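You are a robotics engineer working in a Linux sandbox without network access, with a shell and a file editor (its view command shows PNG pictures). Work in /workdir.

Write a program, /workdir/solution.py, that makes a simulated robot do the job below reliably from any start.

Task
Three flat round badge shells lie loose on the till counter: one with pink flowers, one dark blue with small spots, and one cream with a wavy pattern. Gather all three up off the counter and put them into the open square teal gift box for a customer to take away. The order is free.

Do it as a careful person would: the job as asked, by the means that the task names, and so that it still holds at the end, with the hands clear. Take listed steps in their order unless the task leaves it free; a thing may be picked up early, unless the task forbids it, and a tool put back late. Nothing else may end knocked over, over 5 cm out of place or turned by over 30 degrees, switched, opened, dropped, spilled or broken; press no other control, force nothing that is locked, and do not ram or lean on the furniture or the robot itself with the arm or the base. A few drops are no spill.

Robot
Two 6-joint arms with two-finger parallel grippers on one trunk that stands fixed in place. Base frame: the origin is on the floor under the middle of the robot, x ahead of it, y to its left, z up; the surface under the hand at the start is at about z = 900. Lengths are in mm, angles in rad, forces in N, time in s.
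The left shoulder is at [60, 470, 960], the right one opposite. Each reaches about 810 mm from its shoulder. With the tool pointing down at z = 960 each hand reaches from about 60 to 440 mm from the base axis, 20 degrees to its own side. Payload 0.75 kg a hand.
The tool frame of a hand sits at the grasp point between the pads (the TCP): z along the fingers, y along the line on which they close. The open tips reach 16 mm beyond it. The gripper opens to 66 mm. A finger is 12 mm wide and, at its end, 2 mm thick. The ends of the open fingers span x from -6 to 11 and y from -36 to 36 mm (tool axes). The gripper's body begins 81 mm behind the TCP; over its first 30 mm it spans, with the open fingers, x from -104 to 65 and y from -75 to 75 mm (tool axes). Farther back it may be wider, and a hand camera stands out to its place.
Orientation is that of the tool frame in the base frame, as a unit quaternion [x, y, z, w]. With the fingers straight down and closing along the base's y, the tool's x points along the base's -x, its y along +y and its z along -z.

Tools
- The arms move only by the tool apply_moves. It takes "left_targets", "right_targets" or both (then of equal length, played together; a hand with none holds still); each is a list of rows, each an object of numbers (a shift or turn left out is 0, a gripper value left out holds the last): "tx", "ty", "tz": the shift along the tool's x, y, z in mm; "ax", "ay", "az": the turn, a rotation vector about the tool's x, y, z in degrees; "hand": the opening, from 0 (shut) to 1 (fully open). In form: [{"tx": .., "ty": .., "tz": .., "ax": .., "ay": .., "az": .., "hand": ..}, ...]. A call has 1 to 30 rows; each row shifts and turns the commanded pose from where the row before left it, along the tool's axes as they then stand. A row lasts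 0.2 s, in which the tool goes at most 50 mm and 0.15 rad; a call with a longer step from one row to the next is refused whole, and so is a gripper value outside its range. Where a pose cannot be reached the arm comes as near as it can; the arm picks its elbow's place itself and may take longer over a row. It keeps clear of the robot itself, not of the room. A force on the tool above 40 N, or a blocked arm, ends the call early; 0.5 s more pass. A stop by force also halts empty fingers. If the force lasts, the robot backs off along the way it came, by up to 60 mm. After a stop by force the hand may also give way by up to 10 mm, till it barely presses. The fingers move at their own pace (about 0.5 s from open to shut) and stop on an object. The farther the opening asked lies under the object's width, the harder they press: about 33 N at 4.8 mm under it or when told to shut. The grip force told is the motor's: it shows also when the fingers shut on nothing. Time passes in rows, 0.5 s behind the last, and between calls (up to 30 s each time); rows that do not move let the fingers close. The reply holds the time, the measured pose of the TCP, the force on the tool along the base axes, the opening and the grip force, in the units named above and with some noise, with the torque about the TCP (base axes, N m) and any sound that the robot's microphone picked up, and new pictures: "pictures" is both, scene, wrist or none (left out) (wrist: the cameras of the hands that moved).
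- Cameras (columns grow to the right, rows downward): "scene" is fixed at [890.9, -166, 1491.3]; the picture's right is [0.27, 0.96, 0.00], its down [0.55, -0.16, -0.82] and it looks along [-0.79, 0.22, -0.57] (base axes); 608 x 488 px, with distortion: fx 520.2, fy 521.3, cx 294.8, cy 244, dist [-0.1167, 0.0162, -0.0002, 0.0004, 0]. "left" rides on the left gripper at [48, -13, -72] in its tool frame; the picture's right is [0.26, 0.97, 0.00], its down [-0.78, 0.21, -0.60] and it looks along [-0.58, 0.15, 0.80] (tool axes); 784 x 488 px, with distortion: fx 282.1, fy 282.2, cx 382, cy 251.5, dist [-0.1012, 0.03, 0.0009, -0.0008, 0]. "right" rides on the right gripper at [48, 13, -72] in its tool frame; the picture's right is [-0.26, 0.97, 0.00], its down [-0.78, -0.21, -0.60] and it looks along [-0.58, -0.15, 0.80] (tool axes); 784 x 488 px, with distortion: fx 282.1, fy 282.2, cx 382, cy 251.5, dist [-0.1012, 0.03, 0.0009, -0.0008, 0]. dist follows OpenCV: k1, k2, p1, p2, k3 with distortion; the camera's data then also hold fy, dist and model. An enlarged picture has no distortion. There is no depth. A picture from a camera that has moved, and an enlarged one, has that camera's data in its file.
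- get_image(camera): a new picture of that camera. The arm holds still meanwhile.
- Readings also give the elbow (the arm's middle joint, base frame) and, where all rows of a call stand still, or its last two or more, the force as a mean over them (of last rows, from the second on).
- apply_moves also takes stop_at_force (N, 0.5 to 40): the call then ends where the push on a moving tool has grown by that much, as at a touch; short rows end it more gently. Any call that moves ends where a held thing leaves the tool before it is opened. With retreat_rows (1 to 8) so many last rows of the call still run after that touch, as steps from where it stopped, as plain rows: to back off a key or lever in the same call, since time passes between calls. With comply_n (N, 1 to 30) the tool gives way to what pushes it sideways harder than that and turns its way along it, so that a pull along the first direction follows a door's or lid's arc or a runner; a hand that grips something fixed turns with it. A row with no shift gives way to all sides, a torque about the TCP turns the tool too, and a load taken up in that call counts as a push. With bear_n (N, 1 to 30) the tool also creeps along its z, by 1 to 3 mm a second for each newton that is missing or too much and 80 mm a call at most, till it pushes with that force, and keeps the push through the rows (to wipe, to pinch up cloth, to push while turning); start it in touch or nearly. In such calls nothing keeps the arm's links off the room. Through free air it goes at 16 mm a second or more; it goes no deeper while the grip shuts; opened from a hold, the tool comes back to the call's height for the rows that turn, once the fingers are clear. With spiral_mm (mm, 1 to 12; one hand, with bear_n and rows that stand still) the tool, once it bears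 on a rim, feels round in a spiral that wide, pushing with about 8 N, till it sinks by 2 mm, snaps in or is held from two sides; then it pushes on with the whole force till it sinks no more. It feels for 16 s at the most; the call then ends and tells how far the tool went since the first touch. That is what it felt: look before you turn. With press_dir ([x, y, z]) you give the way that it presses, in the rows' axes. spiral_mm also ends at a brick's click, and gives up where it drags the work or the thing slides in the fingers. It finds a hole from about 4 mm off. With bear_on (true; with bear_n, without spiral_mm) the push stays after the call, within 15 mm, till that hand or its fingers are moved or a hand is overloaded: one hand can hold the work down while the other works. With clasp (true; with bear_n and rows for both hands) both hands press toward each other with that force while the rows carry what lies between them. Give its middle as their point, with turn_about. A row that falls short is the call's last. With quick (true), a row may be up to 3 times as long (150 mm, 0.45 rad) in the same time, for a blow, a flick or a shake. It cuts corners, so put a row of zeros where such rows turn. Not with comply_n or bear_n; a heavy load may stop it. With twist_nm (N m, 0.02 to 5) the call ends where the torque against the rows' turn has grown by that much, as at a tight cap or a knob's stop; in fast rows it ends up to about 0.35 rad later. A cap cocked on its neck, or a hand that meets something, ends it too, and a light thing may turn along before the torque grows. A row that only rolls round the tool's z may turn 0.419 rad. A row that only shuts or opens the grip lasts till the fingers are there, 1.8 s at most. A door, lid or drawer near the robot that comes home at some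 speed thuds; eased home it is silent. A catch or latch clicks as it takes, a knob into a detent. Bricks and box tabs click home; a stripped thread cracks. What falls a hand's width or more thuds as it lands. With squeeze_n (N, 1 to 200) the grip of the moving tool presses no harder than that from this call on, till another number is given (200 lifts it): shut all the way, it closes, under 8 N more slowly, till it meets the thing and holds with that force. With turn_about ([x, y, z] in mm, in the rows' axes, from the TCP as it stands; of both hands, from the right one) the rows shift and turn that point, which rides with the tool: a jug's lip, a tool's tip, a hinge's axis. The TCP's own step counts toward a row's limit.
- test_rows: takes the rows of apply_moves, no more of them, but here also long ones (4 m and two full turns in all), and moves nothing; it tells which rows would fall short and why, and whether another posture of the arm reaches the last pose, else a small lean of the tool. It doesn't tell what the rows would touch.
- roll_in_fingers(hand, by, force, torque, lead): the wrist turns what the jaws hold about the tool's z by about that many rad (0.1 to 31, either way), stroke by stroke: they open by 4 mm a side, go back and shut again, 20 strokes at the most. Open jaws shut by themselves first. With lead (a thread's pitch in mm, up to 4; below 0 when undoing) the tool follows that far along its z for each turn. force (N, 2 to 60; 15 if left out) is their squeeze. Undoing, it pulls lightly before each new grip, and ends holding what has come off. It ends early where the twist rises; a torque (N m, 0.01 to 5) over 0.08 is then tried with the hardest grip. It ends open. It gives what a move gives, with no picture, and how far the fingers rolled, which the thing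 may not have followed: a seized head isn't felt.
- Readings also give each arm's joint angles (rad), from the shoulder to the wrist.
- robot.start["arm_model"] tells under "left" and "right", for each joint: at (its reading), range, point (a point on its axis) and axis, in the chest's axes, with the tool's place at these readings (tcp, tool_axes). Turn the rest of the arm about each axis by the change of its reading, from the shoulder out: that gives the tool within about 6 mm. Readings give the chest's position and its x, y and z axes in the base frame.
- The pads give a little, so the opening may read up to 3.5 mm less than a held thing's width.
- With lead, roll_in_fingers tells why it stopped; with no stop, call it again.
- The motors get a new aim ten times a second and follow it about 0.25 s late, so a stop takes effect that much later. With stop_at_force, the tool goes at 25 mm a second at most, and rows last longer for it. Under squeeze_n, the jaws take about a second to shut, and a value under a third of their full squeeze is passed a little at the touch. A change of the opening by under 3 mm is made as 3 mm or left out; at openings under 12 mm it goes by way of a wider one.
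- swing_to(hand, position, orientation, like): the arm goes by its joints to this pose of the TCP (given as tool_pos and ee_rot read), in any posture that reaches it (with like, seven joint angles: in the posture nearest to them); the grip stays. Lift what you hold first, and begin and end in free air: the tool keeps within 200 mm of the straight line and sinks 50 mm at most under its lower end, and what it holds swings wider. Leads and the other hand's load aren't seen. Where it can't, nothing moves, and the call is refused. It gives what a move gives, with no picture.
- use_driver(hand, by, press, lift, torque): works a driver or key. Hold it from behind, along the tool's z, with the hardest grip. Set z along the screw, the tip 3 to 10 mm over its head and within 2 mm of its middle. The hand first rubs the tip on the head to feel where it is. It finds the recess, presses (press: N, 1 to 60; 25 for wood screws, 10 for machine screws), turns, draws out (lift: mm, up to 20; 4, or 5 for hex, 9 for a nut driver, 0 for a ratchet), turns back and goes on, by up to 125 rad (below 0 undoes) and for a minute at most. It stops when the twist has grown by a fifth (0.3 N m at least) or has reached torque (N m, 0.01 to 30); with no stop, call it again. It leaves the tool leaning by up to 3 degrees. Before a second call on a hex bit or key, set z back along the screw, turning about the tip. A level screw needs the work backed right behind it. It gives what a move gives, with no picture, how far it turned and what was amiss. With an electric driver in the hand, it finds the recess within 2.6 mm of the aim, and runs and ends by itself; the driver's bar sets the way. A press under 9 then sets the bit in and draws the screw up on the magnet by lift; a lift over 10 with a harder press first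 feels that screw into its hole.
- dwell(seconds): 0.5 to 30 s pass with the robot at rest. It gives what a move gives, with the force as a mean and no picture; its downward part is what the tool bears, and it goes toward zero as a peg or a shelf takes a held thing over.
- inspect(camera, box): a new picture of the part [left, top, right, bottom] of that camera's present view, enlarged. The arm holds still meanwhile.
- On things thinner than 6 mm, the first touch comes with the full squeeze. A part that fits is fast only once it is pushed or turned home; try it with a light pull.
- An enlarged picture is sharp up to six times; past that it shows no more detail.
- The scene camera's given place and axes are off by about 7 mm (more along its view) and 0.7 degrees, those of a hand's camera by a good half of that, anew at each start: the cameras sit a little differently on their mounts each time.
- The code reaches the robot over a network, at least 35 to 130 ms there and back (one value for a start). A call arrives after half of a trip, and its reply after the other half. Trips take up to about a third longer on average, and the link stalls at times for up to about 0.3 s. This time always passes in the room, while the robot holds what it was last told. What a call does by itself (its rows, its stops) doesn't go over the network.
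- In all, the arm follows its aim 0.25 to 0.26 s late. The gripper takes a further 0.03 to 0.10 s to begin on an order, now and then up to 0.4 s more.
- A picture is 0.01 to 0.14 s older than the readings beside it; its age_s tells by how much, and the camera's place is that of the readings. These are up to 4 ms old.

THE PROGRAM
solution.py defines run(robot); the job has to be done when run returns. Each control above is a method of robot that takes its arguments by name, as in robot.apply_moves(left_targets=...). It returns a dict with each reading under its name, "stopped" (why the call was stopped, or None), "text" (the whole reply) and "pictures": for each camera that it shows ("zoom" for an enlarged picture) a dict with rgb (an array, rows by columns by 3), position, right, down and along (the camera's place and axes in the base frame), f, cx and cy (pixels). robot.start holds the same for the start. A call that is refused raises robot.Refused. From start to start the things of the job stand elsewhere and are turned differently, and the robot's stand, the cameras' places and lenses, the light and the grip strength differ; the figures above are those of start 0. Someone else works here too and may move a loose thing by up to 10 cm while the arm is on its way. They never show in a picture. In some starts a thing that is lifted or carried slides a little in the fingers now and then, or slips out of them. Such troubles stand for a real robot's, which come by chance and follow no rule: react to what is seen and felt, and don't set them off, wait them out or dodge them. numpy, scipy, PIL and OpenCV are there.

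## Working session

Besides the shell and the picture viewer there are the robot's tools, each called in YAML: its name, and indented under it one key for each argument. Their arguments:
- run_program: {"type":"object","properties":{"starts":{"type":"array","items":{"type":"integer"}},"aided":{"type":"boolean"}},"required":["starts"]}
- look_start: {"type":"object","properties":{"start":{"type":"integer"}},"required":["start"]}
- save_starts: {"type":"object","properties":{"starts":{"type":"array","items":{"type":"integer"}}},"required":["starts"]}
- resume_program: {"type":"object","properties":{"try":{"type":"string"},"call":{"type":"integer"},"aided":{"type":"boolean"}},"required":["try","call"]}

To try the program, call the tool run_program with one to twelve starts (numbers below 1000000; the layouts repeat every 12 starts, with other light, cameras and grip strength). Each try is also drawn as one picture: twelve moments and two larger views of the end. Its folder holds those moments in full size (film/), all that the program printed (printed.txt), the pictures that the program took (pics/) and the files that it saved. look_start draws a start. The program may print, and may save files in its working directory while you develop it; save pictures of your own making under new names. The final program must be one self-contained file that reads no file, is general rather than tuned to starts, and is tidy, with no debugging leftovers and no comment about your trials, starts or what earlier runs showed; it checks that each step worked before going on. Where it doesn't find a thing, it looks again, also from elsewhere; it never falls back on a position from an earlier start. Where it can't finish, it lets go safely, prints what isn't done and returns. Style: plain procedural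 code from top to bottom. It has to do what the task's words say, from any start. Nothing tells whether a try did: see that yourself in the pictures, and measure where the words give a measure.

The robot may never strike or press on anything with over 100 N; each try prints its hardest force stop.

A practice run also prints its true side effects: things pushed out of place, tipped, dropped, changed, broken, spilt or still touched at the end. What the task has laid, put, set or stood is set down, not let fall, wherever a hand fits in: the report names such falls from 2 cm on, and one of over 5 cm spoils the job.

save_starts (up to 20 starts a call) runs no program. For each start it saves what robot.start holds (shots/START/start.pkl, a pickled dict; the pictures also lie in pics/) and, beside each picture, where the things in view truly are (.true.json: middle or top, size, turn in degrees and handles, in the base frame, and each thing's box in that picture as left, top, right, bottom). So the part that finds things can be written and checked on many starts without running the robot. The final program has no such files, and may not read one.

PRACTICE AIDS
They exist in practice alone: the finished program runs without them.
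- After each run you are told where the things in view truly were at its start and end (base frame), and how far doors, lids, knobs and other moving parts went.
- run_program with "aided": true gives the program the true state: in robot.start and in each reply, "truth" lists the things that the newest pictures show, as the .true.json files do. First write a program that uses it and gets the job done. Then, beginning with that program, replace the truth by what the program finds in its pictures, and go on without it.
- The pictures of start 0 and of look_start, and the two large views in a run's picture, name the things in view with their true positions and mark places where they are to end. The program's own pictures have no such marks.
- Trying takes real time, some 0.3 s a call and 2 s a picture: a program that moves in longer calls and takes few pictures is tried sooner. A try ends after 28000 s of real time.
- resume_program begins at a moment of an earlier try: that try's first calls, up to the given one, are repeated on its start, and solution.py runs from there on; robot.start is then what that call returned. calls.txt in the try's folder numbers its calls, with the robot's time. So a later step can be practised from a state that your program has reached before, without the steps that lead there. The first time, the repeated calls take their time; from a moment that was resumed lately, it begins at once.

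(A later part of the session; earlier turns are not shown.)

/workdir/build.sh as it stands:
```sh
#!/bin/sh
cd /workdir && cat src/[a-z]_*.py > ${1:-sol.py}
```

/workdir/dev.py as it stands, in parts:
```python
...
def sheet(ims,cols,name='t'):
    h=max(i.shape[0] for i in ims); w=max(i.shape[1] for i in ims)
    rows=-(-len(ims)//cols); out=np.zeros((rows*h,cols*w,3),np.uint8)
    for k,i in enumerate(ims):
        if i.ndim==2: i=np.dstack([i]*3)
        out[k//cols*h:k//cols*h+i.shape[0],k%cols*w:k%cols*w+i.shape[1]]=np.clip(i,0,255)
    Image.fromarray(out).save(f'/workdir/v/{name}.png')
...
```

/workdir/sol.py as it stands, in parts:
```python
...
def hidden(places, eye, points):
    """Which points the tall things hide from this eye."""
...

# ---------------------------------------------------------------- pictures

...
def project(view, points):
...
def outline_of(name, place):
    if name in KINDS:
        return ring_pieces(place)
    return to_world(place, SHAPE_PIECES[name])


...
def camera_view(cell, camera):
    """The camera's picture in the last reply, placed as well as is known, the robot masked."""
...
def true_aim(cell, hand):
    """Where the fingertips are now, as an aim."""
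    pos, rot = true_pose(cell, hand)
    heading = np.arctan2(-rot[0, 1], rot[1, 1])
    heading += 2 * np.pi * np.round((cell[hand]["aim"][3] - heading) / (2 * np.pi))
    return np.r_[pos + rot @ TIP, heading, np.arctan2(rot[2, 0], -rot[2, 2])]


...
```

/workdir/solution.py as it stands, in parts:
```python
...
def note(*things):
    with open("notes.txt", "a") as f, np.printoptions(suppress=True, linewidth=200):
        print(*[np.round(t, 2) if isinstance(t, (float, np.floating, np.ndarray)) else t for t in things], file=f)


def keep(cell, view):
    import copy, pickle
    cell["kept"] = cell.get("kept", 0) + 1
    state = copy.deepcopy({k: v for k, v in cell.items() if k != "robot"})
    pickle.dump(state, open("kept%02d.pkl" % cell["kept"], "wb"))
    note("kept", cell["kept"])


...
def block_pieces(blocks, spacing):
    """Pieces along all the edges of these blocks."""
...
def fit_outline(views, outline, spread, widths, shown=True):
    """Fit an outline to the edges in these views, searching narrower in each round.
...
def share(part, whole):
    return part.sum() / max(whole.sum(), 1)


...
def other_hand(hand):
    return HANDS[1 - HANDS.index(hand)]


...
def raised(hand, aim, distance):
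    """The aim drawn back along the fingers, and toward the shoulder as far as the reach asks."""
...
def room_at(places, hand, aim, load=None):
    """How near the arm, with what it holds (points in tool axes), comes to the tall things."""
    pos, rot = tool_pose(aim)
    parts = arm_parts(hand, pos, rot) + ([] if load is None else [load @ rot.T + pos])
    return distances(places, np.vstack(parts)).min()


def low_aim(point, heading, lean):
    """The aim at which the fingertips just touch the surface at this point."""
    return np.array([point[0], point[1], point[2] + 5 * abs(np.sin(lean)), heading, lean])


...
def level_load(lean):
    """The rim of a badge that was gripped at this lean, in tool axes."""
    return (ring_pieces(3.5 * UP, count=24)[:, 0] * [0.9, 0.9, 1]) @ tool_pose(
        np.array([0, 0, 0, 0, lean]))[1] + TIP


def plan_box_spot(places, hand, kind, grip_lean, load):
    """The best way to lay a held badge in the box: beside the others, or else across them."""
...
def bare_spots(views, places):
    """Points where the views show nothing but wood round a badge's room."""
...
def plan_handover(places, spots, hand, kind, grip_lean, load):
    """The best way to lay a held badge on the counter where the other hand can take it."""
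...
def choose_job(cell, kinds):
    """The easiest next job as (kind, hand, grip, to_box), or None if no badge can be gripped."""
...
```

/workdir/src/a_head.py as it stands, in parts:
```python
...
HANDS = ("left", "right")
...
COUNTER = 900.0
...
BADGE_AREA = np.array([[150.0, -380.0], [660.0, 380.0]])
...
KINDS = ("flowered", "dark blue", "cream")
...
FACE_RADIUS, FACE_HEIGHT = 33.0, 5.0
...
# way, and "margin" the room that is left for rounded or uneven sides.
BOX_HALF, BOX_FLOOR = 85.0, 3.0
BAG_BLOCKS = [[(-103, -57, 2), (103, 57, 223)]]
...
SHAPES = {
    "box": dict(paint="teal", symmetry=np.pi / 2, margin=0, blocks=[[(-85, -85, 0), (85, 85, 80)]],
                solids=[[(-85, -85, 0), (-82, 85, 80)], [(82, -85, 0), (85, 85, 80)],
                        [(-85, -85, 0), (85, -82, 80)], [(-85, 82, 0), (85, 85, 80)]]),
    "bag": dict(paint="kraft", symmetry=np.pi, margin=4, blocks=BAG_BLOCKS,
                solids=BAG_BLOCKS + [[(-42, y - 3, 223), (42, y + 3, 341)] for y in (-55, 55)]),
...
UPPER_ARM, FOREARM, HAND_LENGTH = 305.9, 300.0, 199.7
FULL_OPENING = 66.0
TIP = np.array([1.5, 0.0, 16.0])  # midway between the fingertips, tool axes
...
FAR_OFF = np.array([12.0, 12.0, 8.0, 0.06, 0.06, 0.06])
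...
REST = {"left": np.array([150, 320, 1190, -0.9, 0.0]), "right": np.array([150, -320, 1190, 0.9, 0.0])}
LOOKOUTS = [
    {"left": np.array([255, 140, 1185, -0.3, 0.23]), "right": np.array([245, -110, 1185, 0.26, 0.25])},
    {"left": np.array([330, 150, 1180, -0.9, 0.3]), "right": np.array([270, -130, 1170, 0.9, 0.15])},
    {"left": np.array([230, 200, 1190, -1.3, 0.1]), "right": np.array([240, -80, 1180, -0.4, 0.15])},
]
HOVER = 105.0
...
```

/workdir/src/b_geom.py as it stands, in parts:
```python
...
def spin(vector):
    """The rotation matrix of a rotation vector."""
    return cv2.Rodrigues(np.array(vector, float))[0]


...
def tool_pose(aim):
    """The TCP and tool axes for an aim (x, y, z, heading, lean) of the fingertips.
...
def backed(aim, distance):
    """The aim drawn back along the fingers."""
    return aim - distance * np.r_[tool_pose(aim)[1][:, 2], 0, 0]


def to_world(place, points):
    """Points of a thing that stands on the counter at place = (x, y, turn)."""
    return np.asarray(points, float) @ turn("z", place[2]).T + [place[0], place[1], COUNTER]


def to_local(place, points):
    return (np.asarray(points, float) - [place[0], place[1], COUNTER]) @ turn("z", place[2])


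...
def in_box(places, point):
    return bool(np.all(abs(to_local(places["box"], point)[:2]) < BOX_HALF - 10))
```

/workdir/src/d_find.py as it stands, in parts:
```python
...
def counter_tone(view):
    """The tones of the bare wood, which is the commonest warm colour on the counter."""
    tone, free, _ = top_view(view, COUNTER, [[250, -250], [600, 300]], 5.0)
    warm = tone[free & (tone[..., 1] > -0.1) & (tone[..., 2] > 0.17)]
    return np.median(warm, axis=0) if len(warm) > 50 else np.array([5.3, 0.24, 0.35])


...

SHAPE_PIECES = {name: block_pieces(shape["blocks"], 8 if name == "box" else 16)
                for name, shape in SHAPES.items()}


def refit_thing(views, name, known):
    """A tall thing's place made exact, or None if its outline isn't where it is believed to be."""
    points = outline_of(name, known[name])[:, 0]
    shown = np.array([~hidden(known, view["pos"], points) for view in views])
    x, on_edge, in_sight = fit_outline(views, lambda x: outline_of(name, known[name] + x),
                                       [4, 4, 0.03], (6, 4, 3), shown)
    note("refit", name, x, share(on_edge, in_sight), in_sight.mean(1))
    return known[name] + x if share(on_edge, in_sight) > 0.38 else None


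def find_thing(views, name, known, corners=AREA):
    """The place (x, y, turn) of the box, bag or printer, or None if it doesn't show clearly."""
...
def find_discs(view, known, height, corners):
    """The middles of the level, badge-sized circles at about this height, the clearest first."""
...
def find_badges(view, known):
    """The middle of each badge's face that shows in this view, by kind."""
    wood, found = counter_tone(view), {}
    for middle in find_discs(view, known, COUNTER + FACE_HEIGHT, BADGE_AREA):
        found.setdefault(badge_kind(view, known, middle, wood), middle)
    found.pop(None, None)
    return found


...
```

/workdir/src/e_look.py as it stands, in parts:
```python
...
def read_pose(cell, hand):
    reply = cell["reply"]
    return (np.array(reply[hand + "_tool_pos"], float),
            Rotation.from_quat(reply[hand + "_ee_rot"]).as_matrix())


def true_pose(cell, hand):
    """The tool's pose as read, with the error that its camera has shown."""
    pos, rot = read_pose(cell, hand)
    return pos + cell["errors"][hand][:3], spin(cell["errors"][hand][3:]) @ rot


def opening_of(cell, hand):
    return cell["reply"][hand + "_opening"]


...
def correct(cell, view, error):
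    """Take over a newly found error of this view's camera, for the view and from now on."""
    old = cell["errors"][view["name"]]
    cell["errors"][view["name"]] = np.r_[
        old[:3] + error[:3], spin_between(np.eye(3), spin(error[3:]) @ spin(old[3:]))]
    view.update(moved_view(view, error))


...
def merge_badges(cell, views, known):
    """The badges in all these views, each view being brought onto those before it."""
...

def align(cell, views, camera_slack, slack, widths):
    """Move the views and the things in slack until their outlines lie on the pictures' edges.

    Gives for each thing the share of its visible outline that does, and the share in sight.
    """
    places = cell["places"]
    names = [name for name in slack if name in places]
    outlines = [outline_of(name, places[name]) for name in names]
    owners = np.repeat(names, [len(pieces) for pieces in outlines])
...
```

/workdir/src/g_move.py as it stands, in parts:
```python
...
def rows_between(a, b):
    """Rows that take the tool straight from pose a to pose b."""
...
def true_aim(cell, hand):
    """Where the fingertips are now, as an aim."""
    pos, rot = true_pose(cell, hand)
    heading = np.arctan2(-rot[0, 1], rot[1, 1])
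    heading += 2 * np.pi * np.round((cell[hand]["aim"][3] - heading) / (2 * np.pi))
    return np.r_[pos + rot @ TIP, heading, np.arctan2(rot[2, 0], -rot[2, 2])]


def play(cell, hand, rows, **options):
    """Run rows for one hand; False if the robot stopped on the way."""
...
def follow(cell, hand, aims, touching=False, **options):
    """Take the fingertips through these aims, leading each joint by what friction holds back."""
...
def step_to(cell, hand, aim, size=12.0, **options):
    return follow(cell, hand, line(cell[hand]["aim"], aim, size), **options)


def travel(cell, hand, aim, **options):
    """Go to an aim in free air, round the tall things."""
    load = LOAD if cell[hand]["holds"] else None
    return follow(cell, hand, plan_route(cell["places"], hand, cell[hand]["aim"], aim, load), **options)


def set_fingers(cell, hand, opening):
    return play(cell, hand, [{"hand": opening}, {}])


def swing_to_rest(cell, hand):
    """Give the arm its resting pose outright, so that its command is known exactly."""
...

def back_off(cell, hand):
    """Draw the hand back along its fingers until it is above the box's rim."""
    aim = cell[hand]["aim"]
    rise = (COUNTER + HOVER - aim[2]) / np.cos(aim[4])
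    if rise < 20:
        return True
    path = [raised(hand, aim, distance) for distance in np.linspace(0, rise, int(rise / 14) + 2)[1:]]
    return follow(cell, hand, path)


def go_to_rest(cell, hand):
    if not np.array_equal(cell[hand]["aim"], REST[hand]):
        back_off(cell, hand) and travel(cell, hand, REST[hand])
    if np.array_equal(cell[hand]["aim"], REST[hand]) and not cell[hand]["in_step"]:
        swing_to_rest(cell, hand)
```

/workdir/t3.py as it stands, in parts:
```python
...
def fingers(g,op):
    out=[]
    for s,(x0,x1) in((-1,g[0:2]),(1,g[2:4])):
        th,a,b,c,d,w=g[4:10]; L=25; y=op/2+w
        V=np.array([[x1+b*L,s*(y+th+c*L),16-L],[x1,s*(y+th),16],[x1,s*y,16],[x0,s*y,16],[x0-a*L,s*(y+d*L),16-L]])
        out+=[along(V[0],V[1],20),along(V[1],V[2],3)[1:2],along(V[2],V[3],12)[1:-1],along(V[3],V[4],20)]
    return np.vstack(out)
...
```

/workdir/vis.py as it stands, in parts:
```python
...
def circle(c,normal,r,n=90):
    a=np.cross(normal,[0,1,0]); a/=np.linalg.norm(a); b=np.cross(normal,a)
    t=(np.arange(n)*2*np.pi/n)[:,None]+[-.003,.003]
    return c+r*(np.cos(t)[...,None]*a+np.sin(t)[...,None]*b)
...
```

View /workdir/runs/008_start16/film.png

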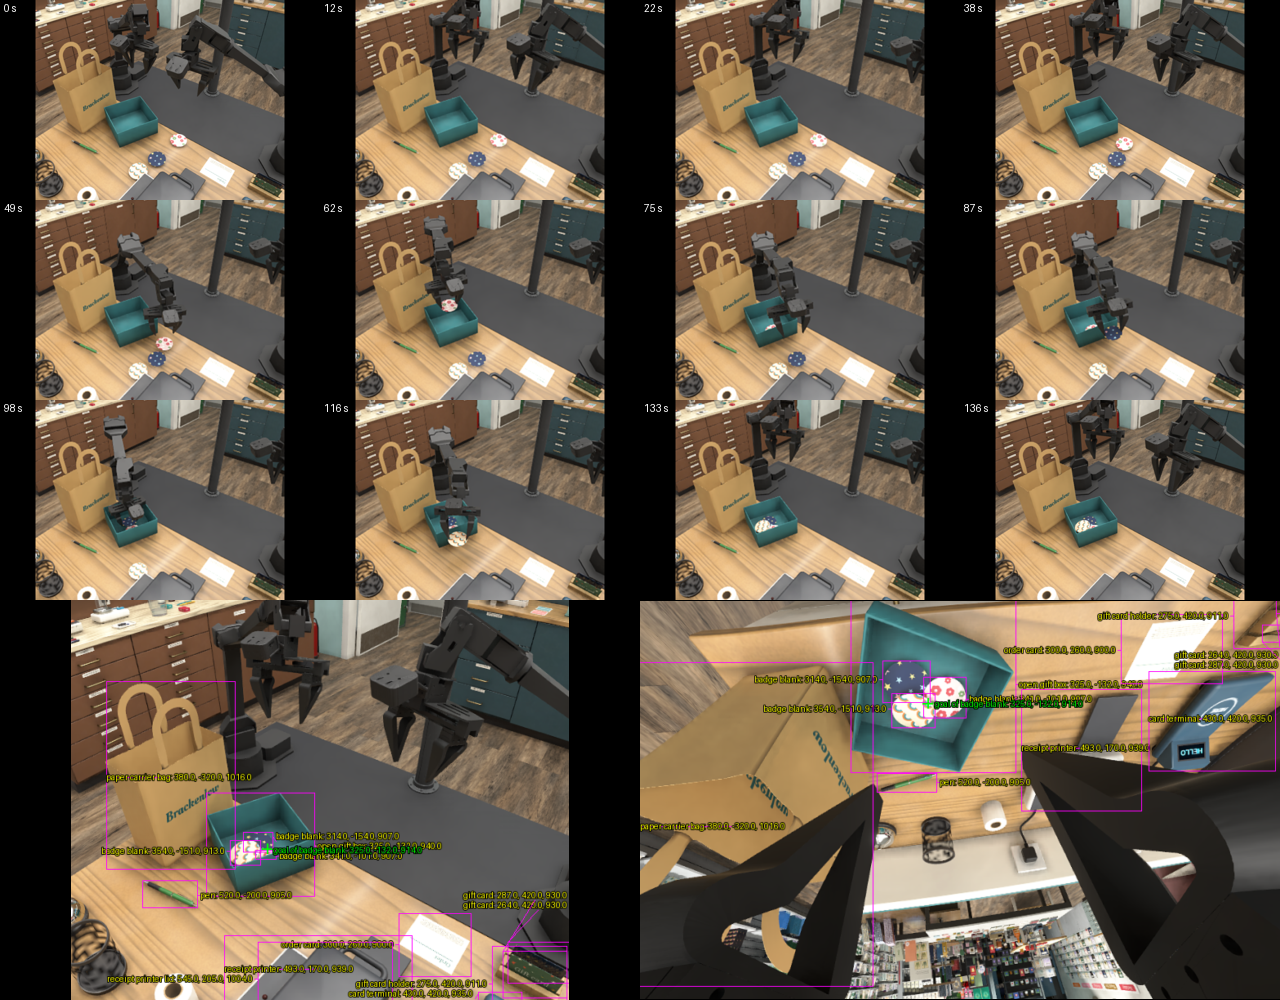

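```bash
cd /workdir/runs/008_start16 && ls && grep -v '^disc\|^grip\|^   box\|^   hand\|^thing\|^refit\|^kept' notes.txt | cut -c1-230 | head -90
```

```text
calls.txt
film
film.png
kept01.pkl
kept02.pkl
kept03.pkl
kept04.pkl
kept05.pkl
kept06.pkl
kept07.pkl
kept08.pkl
kept09.pkl
kept10.pkl
kept11.pkl
kept12.pkl
kept13.pkl
kept14.pkl
kept15.pkl
kept16.pkl
kept17.pkl
kept18.pkl
kept19.pkl
kept20.pkl
kept21.pkl
kept22.pkl
kept23.pkl
kept24.pkl
kept25.pkl
kept26.pkl
kept27.pkl
kept28.pkl
kept29.pkl
kept30.pkl
notes.txt
pics
printed.txt
solution.py
  at left [ 255.  140. 1185.  -17.   13.] off [  0.2  -1.    0.8  -0.2 -26.1] lag [  7.   7.   7. -10.   1.   9.] [1 0 1 0 0 1] F [ -6.  16. -17.] t 8.8
  at right [ 245. -110. 1185.   15.   14.] off [ -0.5  -0.2   1.7  -0.2 -28.6] lag [-3.  1. 12.  6. -1. -2.] [0 0 1 1 0 0] F [ -4. -16. -17.] t 11.8
align ['scene', 'left', 'right'] [[-3.2, 2.4, -3.0, -0.6, -0.4, -0.5], [0.6, -5.6, -3.0, 1.1, -0.4, -0.3], [0.7, 3.4, 2.3, -0.4, 0.1, -0.3]]
SURVEY {'flowered': [271.23, 70.79, 905.17], 'dark blue': [395.05, 57.08, 904.69], 'cream': [475.23, 36.99, 905.69], 'box': [328.61, -134.67, 1.16], 'printer': [554.78, 167.73, 0.01], 'bag': [385.43, -324.6, -0.01]}
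JOB flowered right [271.23  70.79 901.29   1.2    0.26] True
  at left [ 150.  320. 1190.  -52.    0.] off [-3.1  2.6  2.8  0.  -1.5] lag [ -5.  17.  -1.  -2.  -9. -10.] [0 1 0 1 0 0] F [ 5. -6. 10.] t 22.0
  at right [ 261.   45. 1003.   69.   15.] off [ -0.1  -0.1  -2.4   0.2 -30.1] lag [ 3. -2. 27. -1. -2. -0.] [1 0 1 0 1 1] F [ -8. -18.  -5.] t 25.2
  disc off [1.77 7.39 0.  ]
align ['right'] [[4.7, 1.9, -7.3, 0.8, 0.2, 2.1]]
  fits {'box': [0.95, 0.11], 'printer': [0.79, 0.23], 'flowered': [0.98, 1.0], 'dark blue': [0.96, 0.63], 'cream': [0.98, 0.73]}
room 35.25
  at right [268.  59. 950.  69.  15.] off [ -1.6  -2.7  -5.3   0.  -29.1] lag [-2.  1.  5.  2.  4.  3.] [0 0 0 1 1 1] F [2. 3. 7.] t 27.5
  disc off [ 0.86 -0.66  0.  ]
align ['right'] [[0.2, -1.2, 0.7, 0.2, 0.1, 0.6]]
  fits {'box': [1.0, 0.05], 'printer': [0.88, 0.18], 'flowered': [0.99, 1.0], 'dark blue': [0.97, 0.4], 'cream': [0.98, 0.47]}
MISS 50 [-27.44   1.58  43.83] roll -0.2
room 34.49
  at right [270.  64. 926.  69.  15.] off [  1.6  -0.4  -0.9  -0.3 -30.1] lag [ 1. -0.  8.  1. -3. -1.] [1 0 0 1 1 0] F [1. 4. 6.] t 29.1
no disc
  at right [ 262.   44. 1005.   69.   15.] off [  1.    2.3  -1.   -0.1 -30.1] lag [ 2. 50. 11. -0. -0. -1.] [1 1 1 0 0 0] F [ 0.  1. -9.] t 31.3
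  at right [ 245. -110. 1185.   15.   14.] off [ -2.6  -1.8   4.9   0.4 -29.1] lag [ 5. 32. 19.  4. -7. -2.] [1 1 1 1 0 0] F [-0.  0. -9.] t 34.3
  at left [ 255.  140. 1185.  -17.   13.] off [ -2.    4.   -0.3   0.4 -26.2] lag [ 4. -7. 27. -5. -5.  2.] [1 0 1 0 0 1] F [ -5.  13. -15.] t 37.0
align ['scene', 'left', 'right'] [[-1.9, -0.2, 1.3, -0.0, -0.2, 0.2], [0.9, -1.9, -0.4, -0.0, 0.0, 0.3], [-1.8, 6.2, 4.9, -1.5, -0.3, -0.1]]
SURVEY {'box': [328.95, -134.78, 1.16], 'printer': [553.83, 167.93, 0.01], 'bag': [386.23, -324.5, -0.01], 'flowered': [319.51, 36.09, 905.26], 'dark blue': [394.66, 56.87, 904.6], 'cream': [474.92, 36.93, 905.63]}
JOB flowered right [319.51  36.09 900.87   0.84   0.17] True
  at left [ 150.  320. 1190.  -52.    0.] off [ 0.7  2.7  2.  -0.2 -0.4] lag [ 7. 17. -5. -1. -2.  6.] [0 1 0 1 0 0] F [ 2. -8. 10.] t 43.8
  at right [ 307.   23. 1004.   48.   10.] off [  0.3  -1.7  -1.6  -0.3 -19.8] lag [ 2. -4. 30.  1. -6.  5.] [1 0 1 0 1 1] F [-11. -21.  -7.] t 47.0
  disc off [1.   6.42 0.  ]
align ['right'] [[3.1, 0.4, -5.6, 0.6, 0.4, 1.4]]
  fits {'box': [0.85, 0.19], 'printer': [0.7, 0.51], 'flowered': [0.98, 1.0], 'dark blue': [0.97, 1.0], 'cream': [1.0, 0.51]}
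room 14.23
  at right [313.  30. 950.  48.  10.] off [ -0.4  -0.9  -2.8   0.1 -19.4] lag [ 4.  5.  1. -1.  4.  4.] [1 0 0 1 1 1] F [-0. -1.  5.] t 49.3
  disc off [ 0.83 -0.85  0.  ]
align ['right'] [[0.3, -0.3, 0.4, 0.1, -0.0, 0.4]]
  fits {'box': [0.87, 0.25], 'printer': [0.7, 0.35], 'flowered': [0.99, 1.0], 'dark blue': [0.95, 0.87], 'cream': [1.0, 0.4]}
MISS 50 [-17.65   0.87  46.82] roll -0.43
room 14.19
  at right [316.  33. 926.  48.  10.] off [ -0.1  -0.7  -0.9   0.1 -20.1] lag [ 3. -2. 14.  0. -7.  2.] [1 0 0 0 1 1] F [1. 3. 6.] t 51.1
  disc off [ 0.47 -0.04  0.  ]
align ['right'] [[-0.1, 0.2, 0.1, -0.1, -0.0, 0.2]]
  fits {'box': [0.87, 0.18], 'printer': [0.62, 0.32], 'flowered': [0.99, 1.0], 'dark blue': [0.96, 0.82], 'cream': [1.0, 0.39]}
MISS 26 [-9.83  0.03 24.77] roll -0.06
room 14.18
  at right [318.  35. 914.  48.  10.] off [  0.6   0.3  -0.6  -0.  -19.8] lag [ 2.  6.  2.  2.  3. -4.] [1 0 0 0 1 0] F [1. 3. 6.] t 52.7
  disc off [ 0.08 -0.08  0.  ]
align ['right'] [[-1.1, -0.2, 0.0, -0.2, -0.1, 0.1]]
  fits {'box': [0.87, 0.15], 'printer': [0.72, 0.33], 'flowered': [0.97, 0.99], 'dark blue': [0.96, 0.79], 'cream': [0.97, 0.37]}
MISS 13 [-3.72 -0.1  12.2 ] roll -0.2
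room 14.21
  at right [319.  36. 898.  48.  10.] off [  0.2  -0.1   1.6  -0.1 -19.9] lag [ 2.  5. -3.  2.  9. -4.] [1 0 0 0 1 0] F [-2. -2.  6.] t 54.2
  disc off [0.56 0.17 0.  ]
align ['right'] [[0.0, 0.1, -0.3, 0.2, 0.1, 0.1]]
  fits {'box': [0.88, 0.12], 'printer': [0.65, 0.33], 'flowered': [1.0, 0.82], 'dark blue': [0.97, 0.77], 'cream': [0.97, 0.34]}
MISS -3 [ 0.67  0.03 -1.58] roll 0.16
opening 56.1 32.8
  at right [ 306.   22. 1005.   48.   10.] off [  0.8   2.9  -3.4  -0.1 -20.1] lag [ -1.  45.  21.   1. -12.  -1.] [0 1 1 1 0 0] F [-0. -1. -9.] t 58.9
lifted 56.1
  at right [ 338. -115. 1028.   66.    5.] off [ -0.1   0.3   2.9   0.1 -10.2] lag [ 1. 42. -2. -3.  4.  4.] [0 1 0 0 1 1] F [15. 17.  6.] t 62.2
align ['right'] [[6.2, -3.4, 1.6, -1.3, 0.4, -0.7]]
  fits {'box': [0.92, 0.12], 'printer': [0.78, 0.48], 'dark blue': [0.94, 0.52], 'cream': [1.0, 0.5]} 56.1
  at right [ 339. -113.  998.   66.    5.] off [-0.  -0.5  0.2 -0.  -9.9] lag [-2.  5. -2.  1.  7.  2.] [0 0 0 0 1 1] F [0. 1. 5.] t 63.9
align ['right'] [[-1.2, 0.3, -0.4, 0.0, -0.5, 0.4]]
  fits {'box': [0.96, 0.12], 'printer': [0.73, 0.44], 'dark blue': [0.95, 0.72], 'cream': [0.9, 0.9]} 56.1
  at right [ 341. -109.  948.   66.    5.] off [ -0.3   0.3  -0.    0.1 -10.1] lag [-0.  3.  1.  0.  3.  1.] [0 0 0 0 1 1] F [1. 2. 6.] t 66.0
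align ['right'] [[-2.3, 0.3, -0.4, -0.0, -0.4, -0.0]]
  fits {'box': [1.0, 0.09], 'printer': [0.73, 0.36], 'dark blue': [0.0, 0.0], 'cream': [0.93, 0.32]} 56.1
  at right [ 342. -105.  901.   66.    5.] off [  1.1  -0.4   4.    0.  -10.3] lag [ 2. -2. -4.  1. 10. -1.] [1 0 0 0 1 1] F [ 6.  7. 17.] t 68.0
  at right [ 339. -113. 1005.   66.    5.] off [ -0.9   0.8   1.9   0.1 -10.1] lag [ 7. 39. 20. -3. -9.  2.] [1 1 1 1 0 0] F [-0.  1. -8.] t 71.7
JOB dark blue right [395.82  57.29 901.71   1.     0.35] True
  at right [ 377.   27. 1000.   58.   20.] off [  1.5   0.   -0.8   0.  -39.9] lag [ -2.  11. -10.  -2.  10.  -1.] [0 0 0 1 1 1] F [2. 3. 7.] t 75.1
  disc off [ 0.35 -3.47  0.  ]
align ['right'] [[3.3, -0.6, -0.4, 0.8, 0.9, -0.5]]
  fits {'box': [1.0, 0.03], 'printer': [0.71, 0.39], 'flowered': [0.0, 0.0], 'dark blue': [0.97, 1.0], 'cream': [0.99, 0.96]}
room 23.16
  at right [388.  43. 949.  58.  20.] off [ -1.9  -1.4  -0.9  -0.2 -39.7] lag [-3.  4.  1.  2.  9.  3.] [0 0 0 1 1 1] F [1. 1. 6.] t 77.4
  disc off [ 1.63 -0.3   0.  ]
align ['right'] [[-0.4, 0.3, -0.3, -0.1, -0.3, 0.3]]
  fits {'box': [0.0, 0.0], 'printer': [0.7, 0.32], 'flowered': [0.0, 0.0], 'dark blue': [0.97, 1.0], 'cream': [1.0, 0.72]}
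MISS 50 [-36.28   2.48  45.87] roll -0.1
room 23.18
  at right [392.  50. 926.  58.  20.] off [  2.7  -0.6   2.3  -0.1 -40.4] lag [ 3.  3. 17. -2.  7.  1.] [1 0 1 0 1 1] F [-13. -20.  -2.] t 79.1
  disc off [ 0.34 -0.48  0.  ]
align ['right'] [[-1.0, 0.2, -0.2, -0.1, -0.4, -0.1]]
  fits {'box': [0.0, 0.0], 'printer': [0.71, 0.29], 'flowered': [0.0, 0.0], 'dark blue': [0.97, 1.0], 'cream': [0.98, 0.67]}
MISS 26 [-17.44  -1.91  26.48] roll -0.5
room 22.83
  at right [394.  54. 914.  58.  20.] off [  1.3   0.5   0.2  -0.3 -40.4] lag [ 3.  3. 20. -3.  0.  6.] [1 0 1 0 1 1] F [-14. -20.  -2.] t 80.8
  disc off [0.21 0.21 0.  ]
align ['right'] [[0.2, 0.1, -0.2, 0.1, 0.1, 0.1]]
  fits {'box': [0.0, 0.0], 'printer': [0.81, 0.23], 'flowered': [0.0, 0.0], 'dark blue': [0.97, 0.96], 'cream': [0.98, 0.5]}
```

```bash
cd /workdir && sed -i 's/np.arctan2(rot\[2, 0\], -rot\[2, 2\])/np.arctan2(-rot[2, 0], -rot[2, 2])/' src/g_move.py && ./build.sh && cat > show.py <<'EOF'
from dev import *
import sys, sol
from sol import *
sol.note=lambda *a:0
def draw(cell,v):
    P=cell['places']; im=np.uint8(v['rgb']*(.65+.35*v['free'][...,None])).copy()
    for n in P:
        p=outline_of(n,P[n])[:,0]
        for u in project(v,p[~hidden(P,v['pos'],p)]): cv2.circle(im,np.int32(u*16),20,(255,0,255),-1,cv2.LINE_AA,4)
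    return im
if __name__=='__main__':
    ims=[]
    for k in sys.argv[2:]:
        cell=pickle.load(open(f'runs/{sys.argv[1]}/kept{int(k):02d}.pkl','rb'))
        for c in cell['reply']['pictures']:
            im=draw(cell,camera_view(cell,c)); cv2.putText(im,k,(5,25),0,.9,(255,255,0),2); ims.append(im)
    sheet(ims,2 if len(ims)<5 else 3)
EOF
grep -n 'kept\|JOB\|lifted' runs/008_start16/notes.txt | cut -c1-30 | tr '\n' ' '; python show.py 008_start16 8 9 11 12
```

```text
39:JOB flowered right [271.23  42:kept 1 48:kept 2 55:kept 3 88:JOB flowered right [319.51  91:kept 4 97:kept 5 104:kept 6 111:kept 7 118:kept 8 125:lifted 56.1 127:kept 9 131:kept 10 135:kept 11 139:kept 12 148:JOB dark blue right [395.8 150:kept 13 156:kept 14 163:kept 15 170:kept 16 177:kept 17 184:lifted 56.1 186:kept 18 190:kept 19 194:kept 20 198:kept 21 205:JOB cream right [474.08  3 207:kept 22 213:kept 23 220:kept 24 227:kept 25 234:kept 26 241:lifted 56.4 243:kept 27 247:kept 28 251:kept 29 255:kept 30 
```

View /workdir/v/t.png

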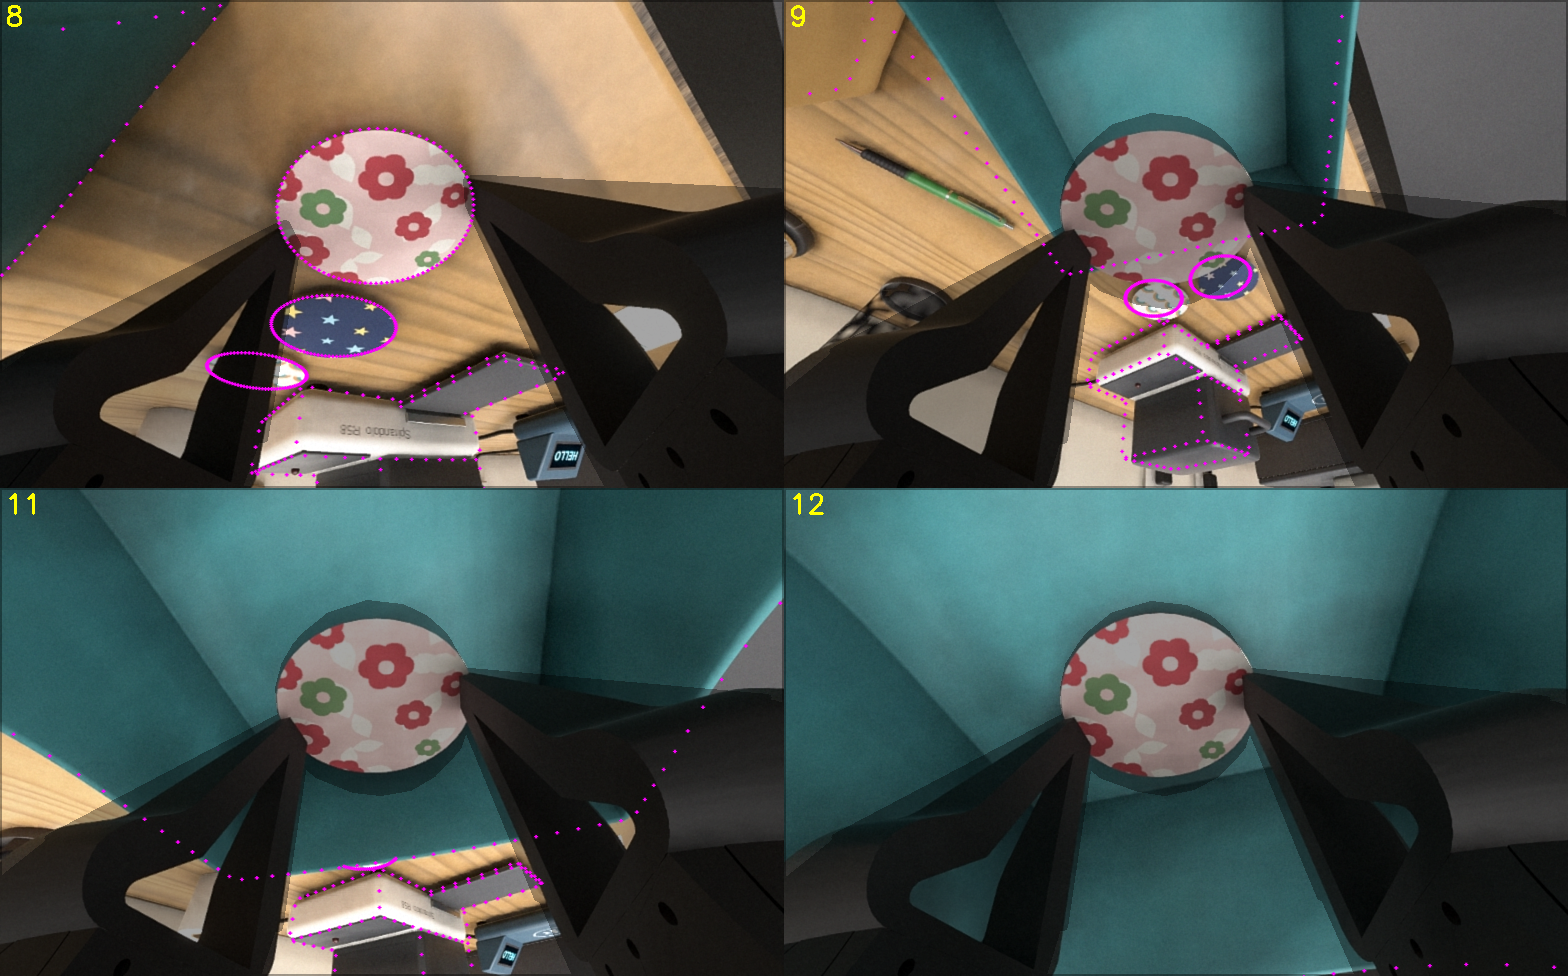

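```bash
cd /workdir
python - <<'EOF'
p='src/d_find.py'; s=open(p).read()
s=s.replace('''SHAPE_PIECES = {name: block_pieces(shape["blocks"], 8 if name == "box" else 16)
                for name, shape in SHAPES.items()}
''','''def shape_pieces(name):
    """Pieces along a tall thing's edges; the box's include the corners of its inside."""
    if name != "box":
        return block_pieces(SHAPES[name]["blocks"], 16)
    inside = block_pieces([[(-82, -82, BOX_FLOOR), (82, 82, BOX_HEIGHT)]], 10)
    return np.vstack([block_pieces(SHAPES[name]["blocks"], 6), inside[inside[:, 0, 2] < BOX_HEIGHT - 8]])


SHAPE_PIECES = {name: shape_pieces(name) for name in SHAPES}


def support(name, on_edge, in_sight):
    """The share of an outline in sight that lies on edges; for the box, of its worse pair of sides."""
    if name != "box":
        return share(on_edge, in_sight)
    runs = abs(SHAPE_PIECES[name][:, 1] - SHAPE_PIECES[name][:, 0]).argmax(1)
    return min((on_edge[:, runs == axis].sum() + 3) / (in_sight[:, runs == axis].sum() + 3)
               for axis in (0, 1))
''')
s=s.replace('''    note("refit", name, x, share(on_edge, in_sight), in_sight.mean(1))
    return known[name] + x if share(on_edge, in_sight) > 0.38 else None''','''    note("refit", name, x, support(name, on_edge, in_sight), in_sight.mean(1))
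    return known[name] + x if support(name, on_edge, in_sight) > 0.38 else None''')
s=s.replace('''    """The middle of each badge's face that shows in this view, by kind."""
    wood, found = counter_tone(view), {}
    for middle in find_discs(view, known, COUNTER + FACE_HEIGHT, BADGE_AREA):
''','''    """The middle of each badge's face that shows in this view, by kind; those in the box yield."""
    wood, found = counter_tone(view), {}
    discs = find_discs(view, known, COUNTER + FACE_HEIGHT, BADGE_AREA)
    for middle in sorted(discs, key=lambda disc: in_box(known, disc)):
''')
open(p,'w').write(s)
p='src/a_head.py'; s=open(p).read()
s=s.replace("BOX_HALF, BOX_FLOOR = 85.0, 3.0","BOX_HALF, BOX_FLOOR, BOX_HEIGHT = 85.0, 3.0, 80.0"); open(p,'w').write(s)
p='src/b_geom.py'; s=open(p).read()
s=s.replace('''    return bool(np.all(abs(to_local(places["box"], point)[:2]) < BOX_HALF - 10))''','''    return "box" in places and abs(to_local(places["box"], point)[:2]).max() < BOX_HALF - 10


def boxed(places):
    return [kind for kind in KINDS if kind in places and in_box(places, places[kind])]''')
open(p,'w').write(s)
p='src/e_look.py'; s=open(p).read()
a=s.index('def align(')
s=s[:a]+'''def align(cell, views, camera_slacks, widths):
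    """Move the views and the things until the outlines lie on the pictures' edges.

    Gives for each thing how well its outline is borne out.
    """
    places = cell["places"]
    names = [name for name in ("box", "printer") + KINDS if name in places]
    slacks = [[4, 4, 0.03] if name in SHAPES else [4, 4, 4 if in_box(places, places[name]) else 0.2]
              for name in names]
    outlines = [outline_of(name, places[name]) for name in names]
    owners = np.repeat(names, [len(pieces) for pieces in outlines])
    shown = np.array([~hidden(places, view["pos"], np.vstack(outlines)[:, 0]) for view in views])

    def split(x):
        return x[:6 * len(views)].reshape(-1, 6), x[6 * len(views):].reshape(-1, 3)

    def outline(x):
        errors, moves = split(x)
        pieces = np.vstack([outline_of(name, places[name] + move) for name, move in zip(names, moves)])
        return np.array([(pieces - view["pivot"] - error[:3]) @ spin(error[3:]) + view["pivot"]
                         for view, error in zip(views, errors)])

    x, on_edge, in_sight = fit_outline(views, outline, np.concatenate(camera_slacks + slacks),
                                       widths, shown)
    errors, moves = split(x)
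    for view, error in zip(views, errors):
        correct(cell, view, error)
    for name, move in zip(names, moves):
        places[name] = places[name] + move
    fits = {name: support(name, on_edge[:, owners == name], in_sight[:, owners == name])
            for name in names}
    note("align", views[-1]["name"], (errors[-1] * [1, 1, 1, 57.3, 57.3, 57.3]).round(1), "|",
         *["%s %.2f %s %s;" % (n[:4], fits[n], in_sight[:, owners == n].sum(1), (m * [1, 1, 57.3 if n in SHAPES else 1]).round(1)) for n, m in zip(names, moves)])
    return fits


def update_thing(cell, views, name):
    """Check a tall thing's place, and look for it anew where that fails; False if it doesn't show."""
    places = cell["places"]
    place = refit_thing(views, name, places) if name in places else None
    if place is None:
        place = find_thing(views, name, {other: places[other] for other in places if other != name})
    if place is None:
        return False
    if name == "box" and name in places:
        place[2] -= np.pi / 2 * np.round((place[2] - places[name][2]) / (np.pi / 2))
        for kind in boxed(places):
            places[kind] = to_world(place, to_local(places[name], places[kind]))
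    places[name] = place
    return True


def update_places(cell, views):
    """Find the badges and the tall things in these views; False if the box doesn't show."""
    places = cell["places"]
    for kind in set(KINDS) - set(boxed(places)):
        places.pop(kind, None)
    found = merge_badges(cell, views, places)
    update_thing(cell, views, "printer")
    if not update_thing(cell, views, "box"):
        return False
    for kind, middle in found.items():
        taken = any(np.linalg.norm(middle[:2] - places[other][:2]) < 20 for other in boxed(places))
        if not in_box(places, middle) or not (taken or kind in places):
            places[kind] = middle
    align(cell, views, [FAR_OFF / 3] * len(views), (6, 4, 2))

    # The pictures only tie the cameras to each other; the arms tie them to the base frame.
    drift = np.mean([cell["errors"][hand][:2] for hand in HANDS], axis=0)
    for view in views:
        correct(cell, view, np.r_[-drift, 0, 0, 0, 0])
    for place in places.values():
        place[:2] -= drift
    update_thing(cell, views, "bag")
    return True
'''
open(p,'w').write(s)
EOF
cat > src/h_job.py <<'EOF'


# ---------------------------------------------------------------- the job

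def survey(cell, lookout):
    """Look over the counter with all three cameras; False if the box doesn't show."""
    for hand in HANDS:
        back_off(cell, hand)
        if not cell[hand]["in_step"]:
            go_to_rest(cell, hand)
    for hand in sorted(HANDS, key=lambda each: cell[each]["aim"][2]):
        travel(cell, hand, lookout[hand])
    cell["reply"] = cell["robot"].apply_moves(left_targets=[{}], right_targets=[{}], pictures="both")
    keep(cell, None)
    views = [camera_view(cell, camera) for camera in ("scene",) + HANDS]
    box_seen = update_places(cell, views)
    cell["spots"] = bare_spots(views, cell["places"])
    note("SURVEY", box_seen, len(cell["spots"]), {k: v.round(2).tolist() for k, v in cell["places"].items()})
    return box_seen


def working_views(cell, hand):
    keep(cell, None)
    return [camera_view(cell, "scene"), camera_view(cell, hand)]


def sight_badge(cell, hand, kind, widths):
    """Line the hand up with a badge and what is round it; False if they aren't where they were."""
    places, views = cell["places"], working_views(cell, hand)
    discs = find_discs(views[1], places, places[kind][2], places[kind][:2] + np.array([[-70], [70]]))
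    discs = [disc for disc in discs if np.linalg.norm(disc - places[kind]) < 20]
    if not discs:
        note("NO DISC")
        return False
    correct(cell, views[1], np.r_[places[kind] - discs[0], 0, 0, 0])
    fits = align(cell, views, [FAR_OFF / 50, FAR_OFF / 2], widths)
    return fits[kind] > 0.6 and fits["box"] > 0.35


def miss_of(cell, hand, aim):
    """How far the fingertips are from an aim: along the tool's x, its y and the fingers."""
    pos, rot = true_pose(cell, hand)
    return (aim[:3] - pos) @ rot - TIP


def come_down(cell, hand, kind, grip):
    """Set the open fingers down round a badge, looking after every step; False if that fails."""
    places = cell["places"]
    heights = [50, 26, 13, -3]
    for _ in range(9):
        height = heights.pop(0)
        grip = low_aim([*places[kind][:2], COUNTER], grip[3], grip[4])
        if room_at(places, hand, grip) < 0:
            note("NO ROOM")
            return False
        if not (step_to(cell, hand, backed(grip, height), touching=height < 0, pictures="both")
                and sight_badge(cell, hand, kind, (7, 4, 2))):
            return False
        ahead, aside, left = miss_of(cell, hand, low_aim([*places[kind][:2], COUNTER], grip[3], grip[4]))
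        note("MISS", height, np.array([ahead, aside, left]), "roll", np.degrees(true_pose(cell, hand)[1][2, 1]), "room", room_at(places, hand, grip))
        if height == 13 and (abs(aside) > 2 or abs(ahead) > 5):
            heights.insert(0, 13)
        elif height < 0 and (abs(aside) > 4.5 or abs(ahead) > 8 or height < -8 and left > 2):
            heights = [13, -3]
        elif height < 0 and left > 1.5:
            heights = [height - 3]
        if not heights:
            return True
    return False


def still_holds(cell, hand):
    """Whether a badge is between the fingers; if not, they are opened."""
    if abs(opening_of(cell, hand) - GRIPPED) > 12 or cell["reply"][hand + "_grip_force"] < 3:
        note("NOT HELD", opening_of(cell, hand), cell["reply"][hand + "_grip_force"])
        cell[hand]["holds"] = None
        set_fingers(cell, hand, 1.0)
    return cell[hand]["holds"] is not None


def pick_up(cell, hand, kind, grip):
    """Grip a badge by its rim and lift it; False if it isn't in the hand after that."""
    places, arm = cell["places"], cell[hand]
    if not (travel(cell, hand, raised(hand, grip, HOVER), pictures="both")
            and sight_badge(cell, hand, kind, (12, 7, 4, 2)) and come_down(cell, hand, kind, grip)):
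        return False
    set_fingers(cell, hand, 0.0)
    note("GRIP", opening_of(cell, hand))
    arm["holds"] = kind
    del places[kind]
    if still_holds(cell, hand):
        back_off(cell, hand)
    return still_holds(cell, hand)


def lower_onto(cell, hand, spot, to_box):
    """Bring the held badge down on a spot, looking after every step; False if that fails."""
    places = cell["places"]
    box = places["box"]
    if not travel(cell, hand, raised(hand, spot, HOVER + 20), pictures="both"):
        return False
    for height in (92, 60, 25, -2, None):
        views = working_views(cell, hand)
        fits = align(cell, views, [FAR_OFF / 50, FAR_OFF / 2], (12, 7, 4, 2))
        if fits["box"] < 0.4:
            note("BOX GONE")
            update_thing(cell, views, "box")
            return False
        if to_box:
            spot = np.r_[to_world(places["box"], to_local(box, spot[:3])),
                         spot[3] + places["box"][2] - box[2], spot[4]]
            box = places["box"]
        note("LOWER", miss_of(cell, hand, spot), opening_of(cell, hand), "room", room_at(places, hand, true_aim(cell, hand)))
        if height is None:
            return miss_of(cell, hand, spot)[2] < 15
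        if not step_to(cell, hand, raised(hand, spot, height), touching=height < 0, pictures="both"):
            return False


def set_down(cell, hand, kind, grip, to_box):
    """Lay the held badge in the box, or where the other hand can take it; False if that fails."""
    places, load = cell["places"], level_load(grip[4])
    for attempt in range(6):
        spot = plan_box_spot(places, hand, kind, grip[4], load)[1] if to_box and attempt < 4 else None
        into_box = spot is not None
        if not into_box:
            spot = plan_handover(places, cell["spots"], hand, kind, grip[4], load)[1]
        if spot is None:
            spot = grip
        note("SPOT", into_box, spot * [1, 1, 1, 57.3, 57.3])
        landed = lower_onto(cell, hand, spot, into_box)
        if not still_holds(cell, hand):
            return False
        if landed:
            break
        back_off(cell, hand)
    set_fingers(cell, hand, 1.0)
    cell[hand]["holds"] = None
    laid = true_aim(cell, hand)[:3]
    back_off(cell, hand, pictures="wrist")
    keep(cell, None)
    view = camera_view(cell, hand)
    discs = find_discs(view, places, spot[2] + FACE_HEIGHT, laid[:2] + np.array([[-70], [70]]))
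    note("LAID", laid, discs)
    discs = [disc for disc in discs if np.linalg.norm(disc[:2] - laid[:2]) < 25]
    if discs:
        places[kind] = discs[0]
    return bool(discs)


def run(robot):
    cell = dict(robot=robot, reply=robot.start, places={},
                errors={camera: np.zeros(6) for camera in ("scene",) + HANDS})
    for hand in HANDS:
        cell[hand] = dict(mount=np.zeros(3), mount_fit=0.0, failed=[], holds=None, aim=REST[hand])
        play(cell, hand, rows_between(read_pose(cell, hand), tool_pose(REST[hand])))
        swing_to_rest(cell, hand)
    places, sure, fruitless = cell["places"], False, 0
    for _ in range(25):
        surveyed = not sure or len(boxed(places)) == len(KINDS)
        if surveyed and not survey(cell, LOOKOUTS[fruitless % len(LOOKOUTS)]):
            fruitless += 1
            continue
        todo = [kind for kind in KINDS if kind in places and kind not in boxed(places)]
        if len(boxed(places)) == len(KINDS) or fruitless > 4:
            break
        job = choose_job(cell, todo)
        note("JOB", job)
        if job is None:
            sure, fruitless = False, fruitless + surveyed
            continue
        kind, hand, grip, to_box = job
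        go_to_rest(cell, other_hand(hand))
        sure = pick_up(cell, hand, kind, grip) and set_down(cell, hand, kind, grip, to_box)
        if not sure:
            cell[hand]["failed"].append(grip)
    print("In the box:", boxed(places))
EOF
python - <<'EOF'
p='/workdir/src/g_move.py'; s=open(p).read()
a=s.index('def back_off'); b=s.index('def go_to_rest')
s=s[:a]+'''def back_off(cell, hand, **options):
    """Draw the hand back along its fingers until it is above the box's rim."""
    aim = cell[hand]["aim"]
    rise = (COUNTER + HOVER - aim[2]) / np.cos(aim[4])
    if rise < 15 and not options:
        return True
    path = [raised(hand, aim, distance) for distance in np.linspace(0, max(rise, 0), 9)[1:]]
    return follow(cell, hand, path, **options)


'''+s[b:]
open(p,'w').write(s)
p='/workdir/src/a_head.py'; s=open(p).read()
s=s.replace("FULL_OPENING = 66.0","FULL_OPENING, GRIPPED = 66.0, 56.0"); open(p,'w').write(s)
EOF
./build.sh && ./build.sh solution.py && python t15.py 2>&1 | cut -c1-220
```

```text
Traceback (most recent call last):
  File "/workdir/t15.py", line 12, in <module>
    t=time.time(); views=[camera_view(cell,c) for c in('scene',)+HANDS]; update_places(cell,views); P=cell['places']
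                                                                         ~~~~~~~~~~~~~^^^^^^^^^^^^
  File "/workdir/sol.py", line 700, in update_places
    update_thing(cell, views, "printer")
    ~~~~~~~~~~~~^^^^^^^^^^^^^^^^^^^^^^^^
  File "/workdir/sol.py", line 683, in update_thing
    place = find_thing(views, name, {other: places[other] for other in places if other != name})
  File "/workdir/sol.py", line 471, in find_thing
    note("thing", name, best[0], scores.max())
    ~~~~^^^^^^^^^^^^^^^^^^^^^^^^^^^^^^^^^^^^^^
  File "/workdir/t15.py", line 8, in <lambda>
    else: sol.note=lambda *a:(a[0]=='thing' and print('     ',a[1],np.round(a[3:5],2),a[5]))
                                                                                      ~^^^
IndexError: tuple index out of range
```

```bash
cd /workdir && sed -i "s/^else: sol.note=.*/else: sol.note=lambda *a:(a[0]=='refit' and a[1]=='box' and print('     ',a[1],np.round(a[3],2)))/" t15.py && python t15.py 2>&1 | cut -c1-220
```

```text
      box 0.54
14  |   2.4 -0.8 |   3.0 -1.9 |   2.8 -2.2 | box  3.2 -3.5  0.5 | bag  2.2 -1.4 -0.5 | pri  3.3 -1.7  0.3 5.9s [ 0.1  0.3 -0.7 -2.  -0.4  2. ] [-0.1 -0.3  2.9  1.   1.3  0.7]
      box 0.73
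18  |  -1.0 -9.2 |  -0.9 -8.7 |  -1.3 -9.4 | box -2.4 -9.5  0.1 | none | pri  0.3 -9.1 -0.1 6.0s [ 5.3  6.3 -0.1  1.4  5.4  2.4] [-5.3 -6.3  6.   2.7  0.5  0.9]
      box 0.64
 0  |  -1.4  1.2 |  -0.5 -0.2 |   0.3 -1.4 | box -1.7 -1.4  0.2 | bag -2.2 -3.5  0.9 | pri  0.9 -0.3 -0.3 5.9s [-0.2  1.8  6.2 -0.3 -0.3 -0.7] [ 0.2 -1.8  4.2 -0.7 -1.2  0.1]
      box 0.4
 1  |   3.6  2.4 |   3.3  1.8 |   3.3  0.8 | box  2.2  0.8 -0.2 | bag  0.5 -0.3 -0.2 | pri  4.1  0.8 -0.3 5.5s [-1.1  7.8 -0.  -0.8  1.  -3.3] [ 1.1 -7.8 -1.7 -1.2  1.4 -2.2]
      box 0.6
15  |   3.6  1.0 |   4.4  1.7 |   5.2  1.8 | box  5.9 -0.4  0.6 | bag  7.7 -0.8 -0.3 | pri  4.8  4.1  0.6 6.1s [-2.6 -0.4  4.4 -3.1  1.4  1.3] [ 2.6  0.4  3.5 -0.6  0.7  3.2]
      box 0.62
16  |   4.7 -2.1 |   5.1 -2.0 |   5.3 -2.1 | box  5.3 -3.1  0.1 | bag  4.7 -3.5 -0.5 | pri  5.4 -1.4  0.3 5.8s [-1.6 -5.7  1.3 -3.4  0.7  3.9] [ 1.6  5.7  5.4 -1.1 -3.6  0.7]
      box 0.42
22  |  -0.4 -4.4 |   0.4 -4.0 |   2.1 -3.9 | box  1.9 -6.5  1.0 | bag  4.2 -5.7  0.5 | pri  0.9 -1.0  1.1 5.6s [ 0.4  2.6 -0.7  2.   1.  -1.1] [-0.4 -2.6  4.2  0.2 -0.4 -0.2]
      box 0.52
35  |   0.4  2.7 |   1.0  2.6 |   1.5  2.7 | box  2.1  1.1  0.6 | bag 16.9 16.9 -7.4 | pri  1.1  4.9  0.7 6.1s [-0.3  1.2  6.2 -1.6 -0.4  1.4] [ 0.3 -1.2  0.8 -1.2  0.7  0.3]
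      box 0.61
 5  |   1.4  6.1 |   2.3  8.1 |   2.3  5.3 | box  0.8  5.8  0.1 | bag -1.1  6.3 -1.4 | pri  2.3  5.4 -0.4 5.7s [-5.5  6.   0.9 -4.   2.2  0.6] [ 5.5 -6.   2.2 -2.   1.8 -6.6]
      box 0.51
 7  |   2.1 -1.7 |   0.3 -5.6 |   1.3 -8.0 | box -2.5 -5.5 -1.0 | bag -3.7 -7.1 -0.9 | pri  3.4 -7.6 -0.7 6.0s [-0.   3.3 -2.   0.6 -1.7 -1.5] [ 0.  -3.3  3.4 -2.7  1.5  1.4]
      box 0.64
 8  |   4.7 -4.3 |   5.4 -3.9 |   6.4 -3.9 | box  5.5 -5.0  0.6 | bag  5.3 -4.9 -0.7 | pri  5.0 -3.1  0.4 5.8s [-0.6 -4.  -3.3 -1.4  0.1  4.6] [ 0.6  4.   1.1 -2.1 -1.4  3.7]
      box 0.57
 9  |   1.1 -0.4 |   2.4 -0.7 |   3.3 -1.1 | box  2.8 -2.7  0.1 | bag  3.9 -2.2 -0.1 | pri  2.6  1.3  0.4 5.8s [-1.1  0.5  1.6 -2.4  2.2  3.8] [ 1.1 -0.5  1.4 -0.6 -1.5  0.6]
```

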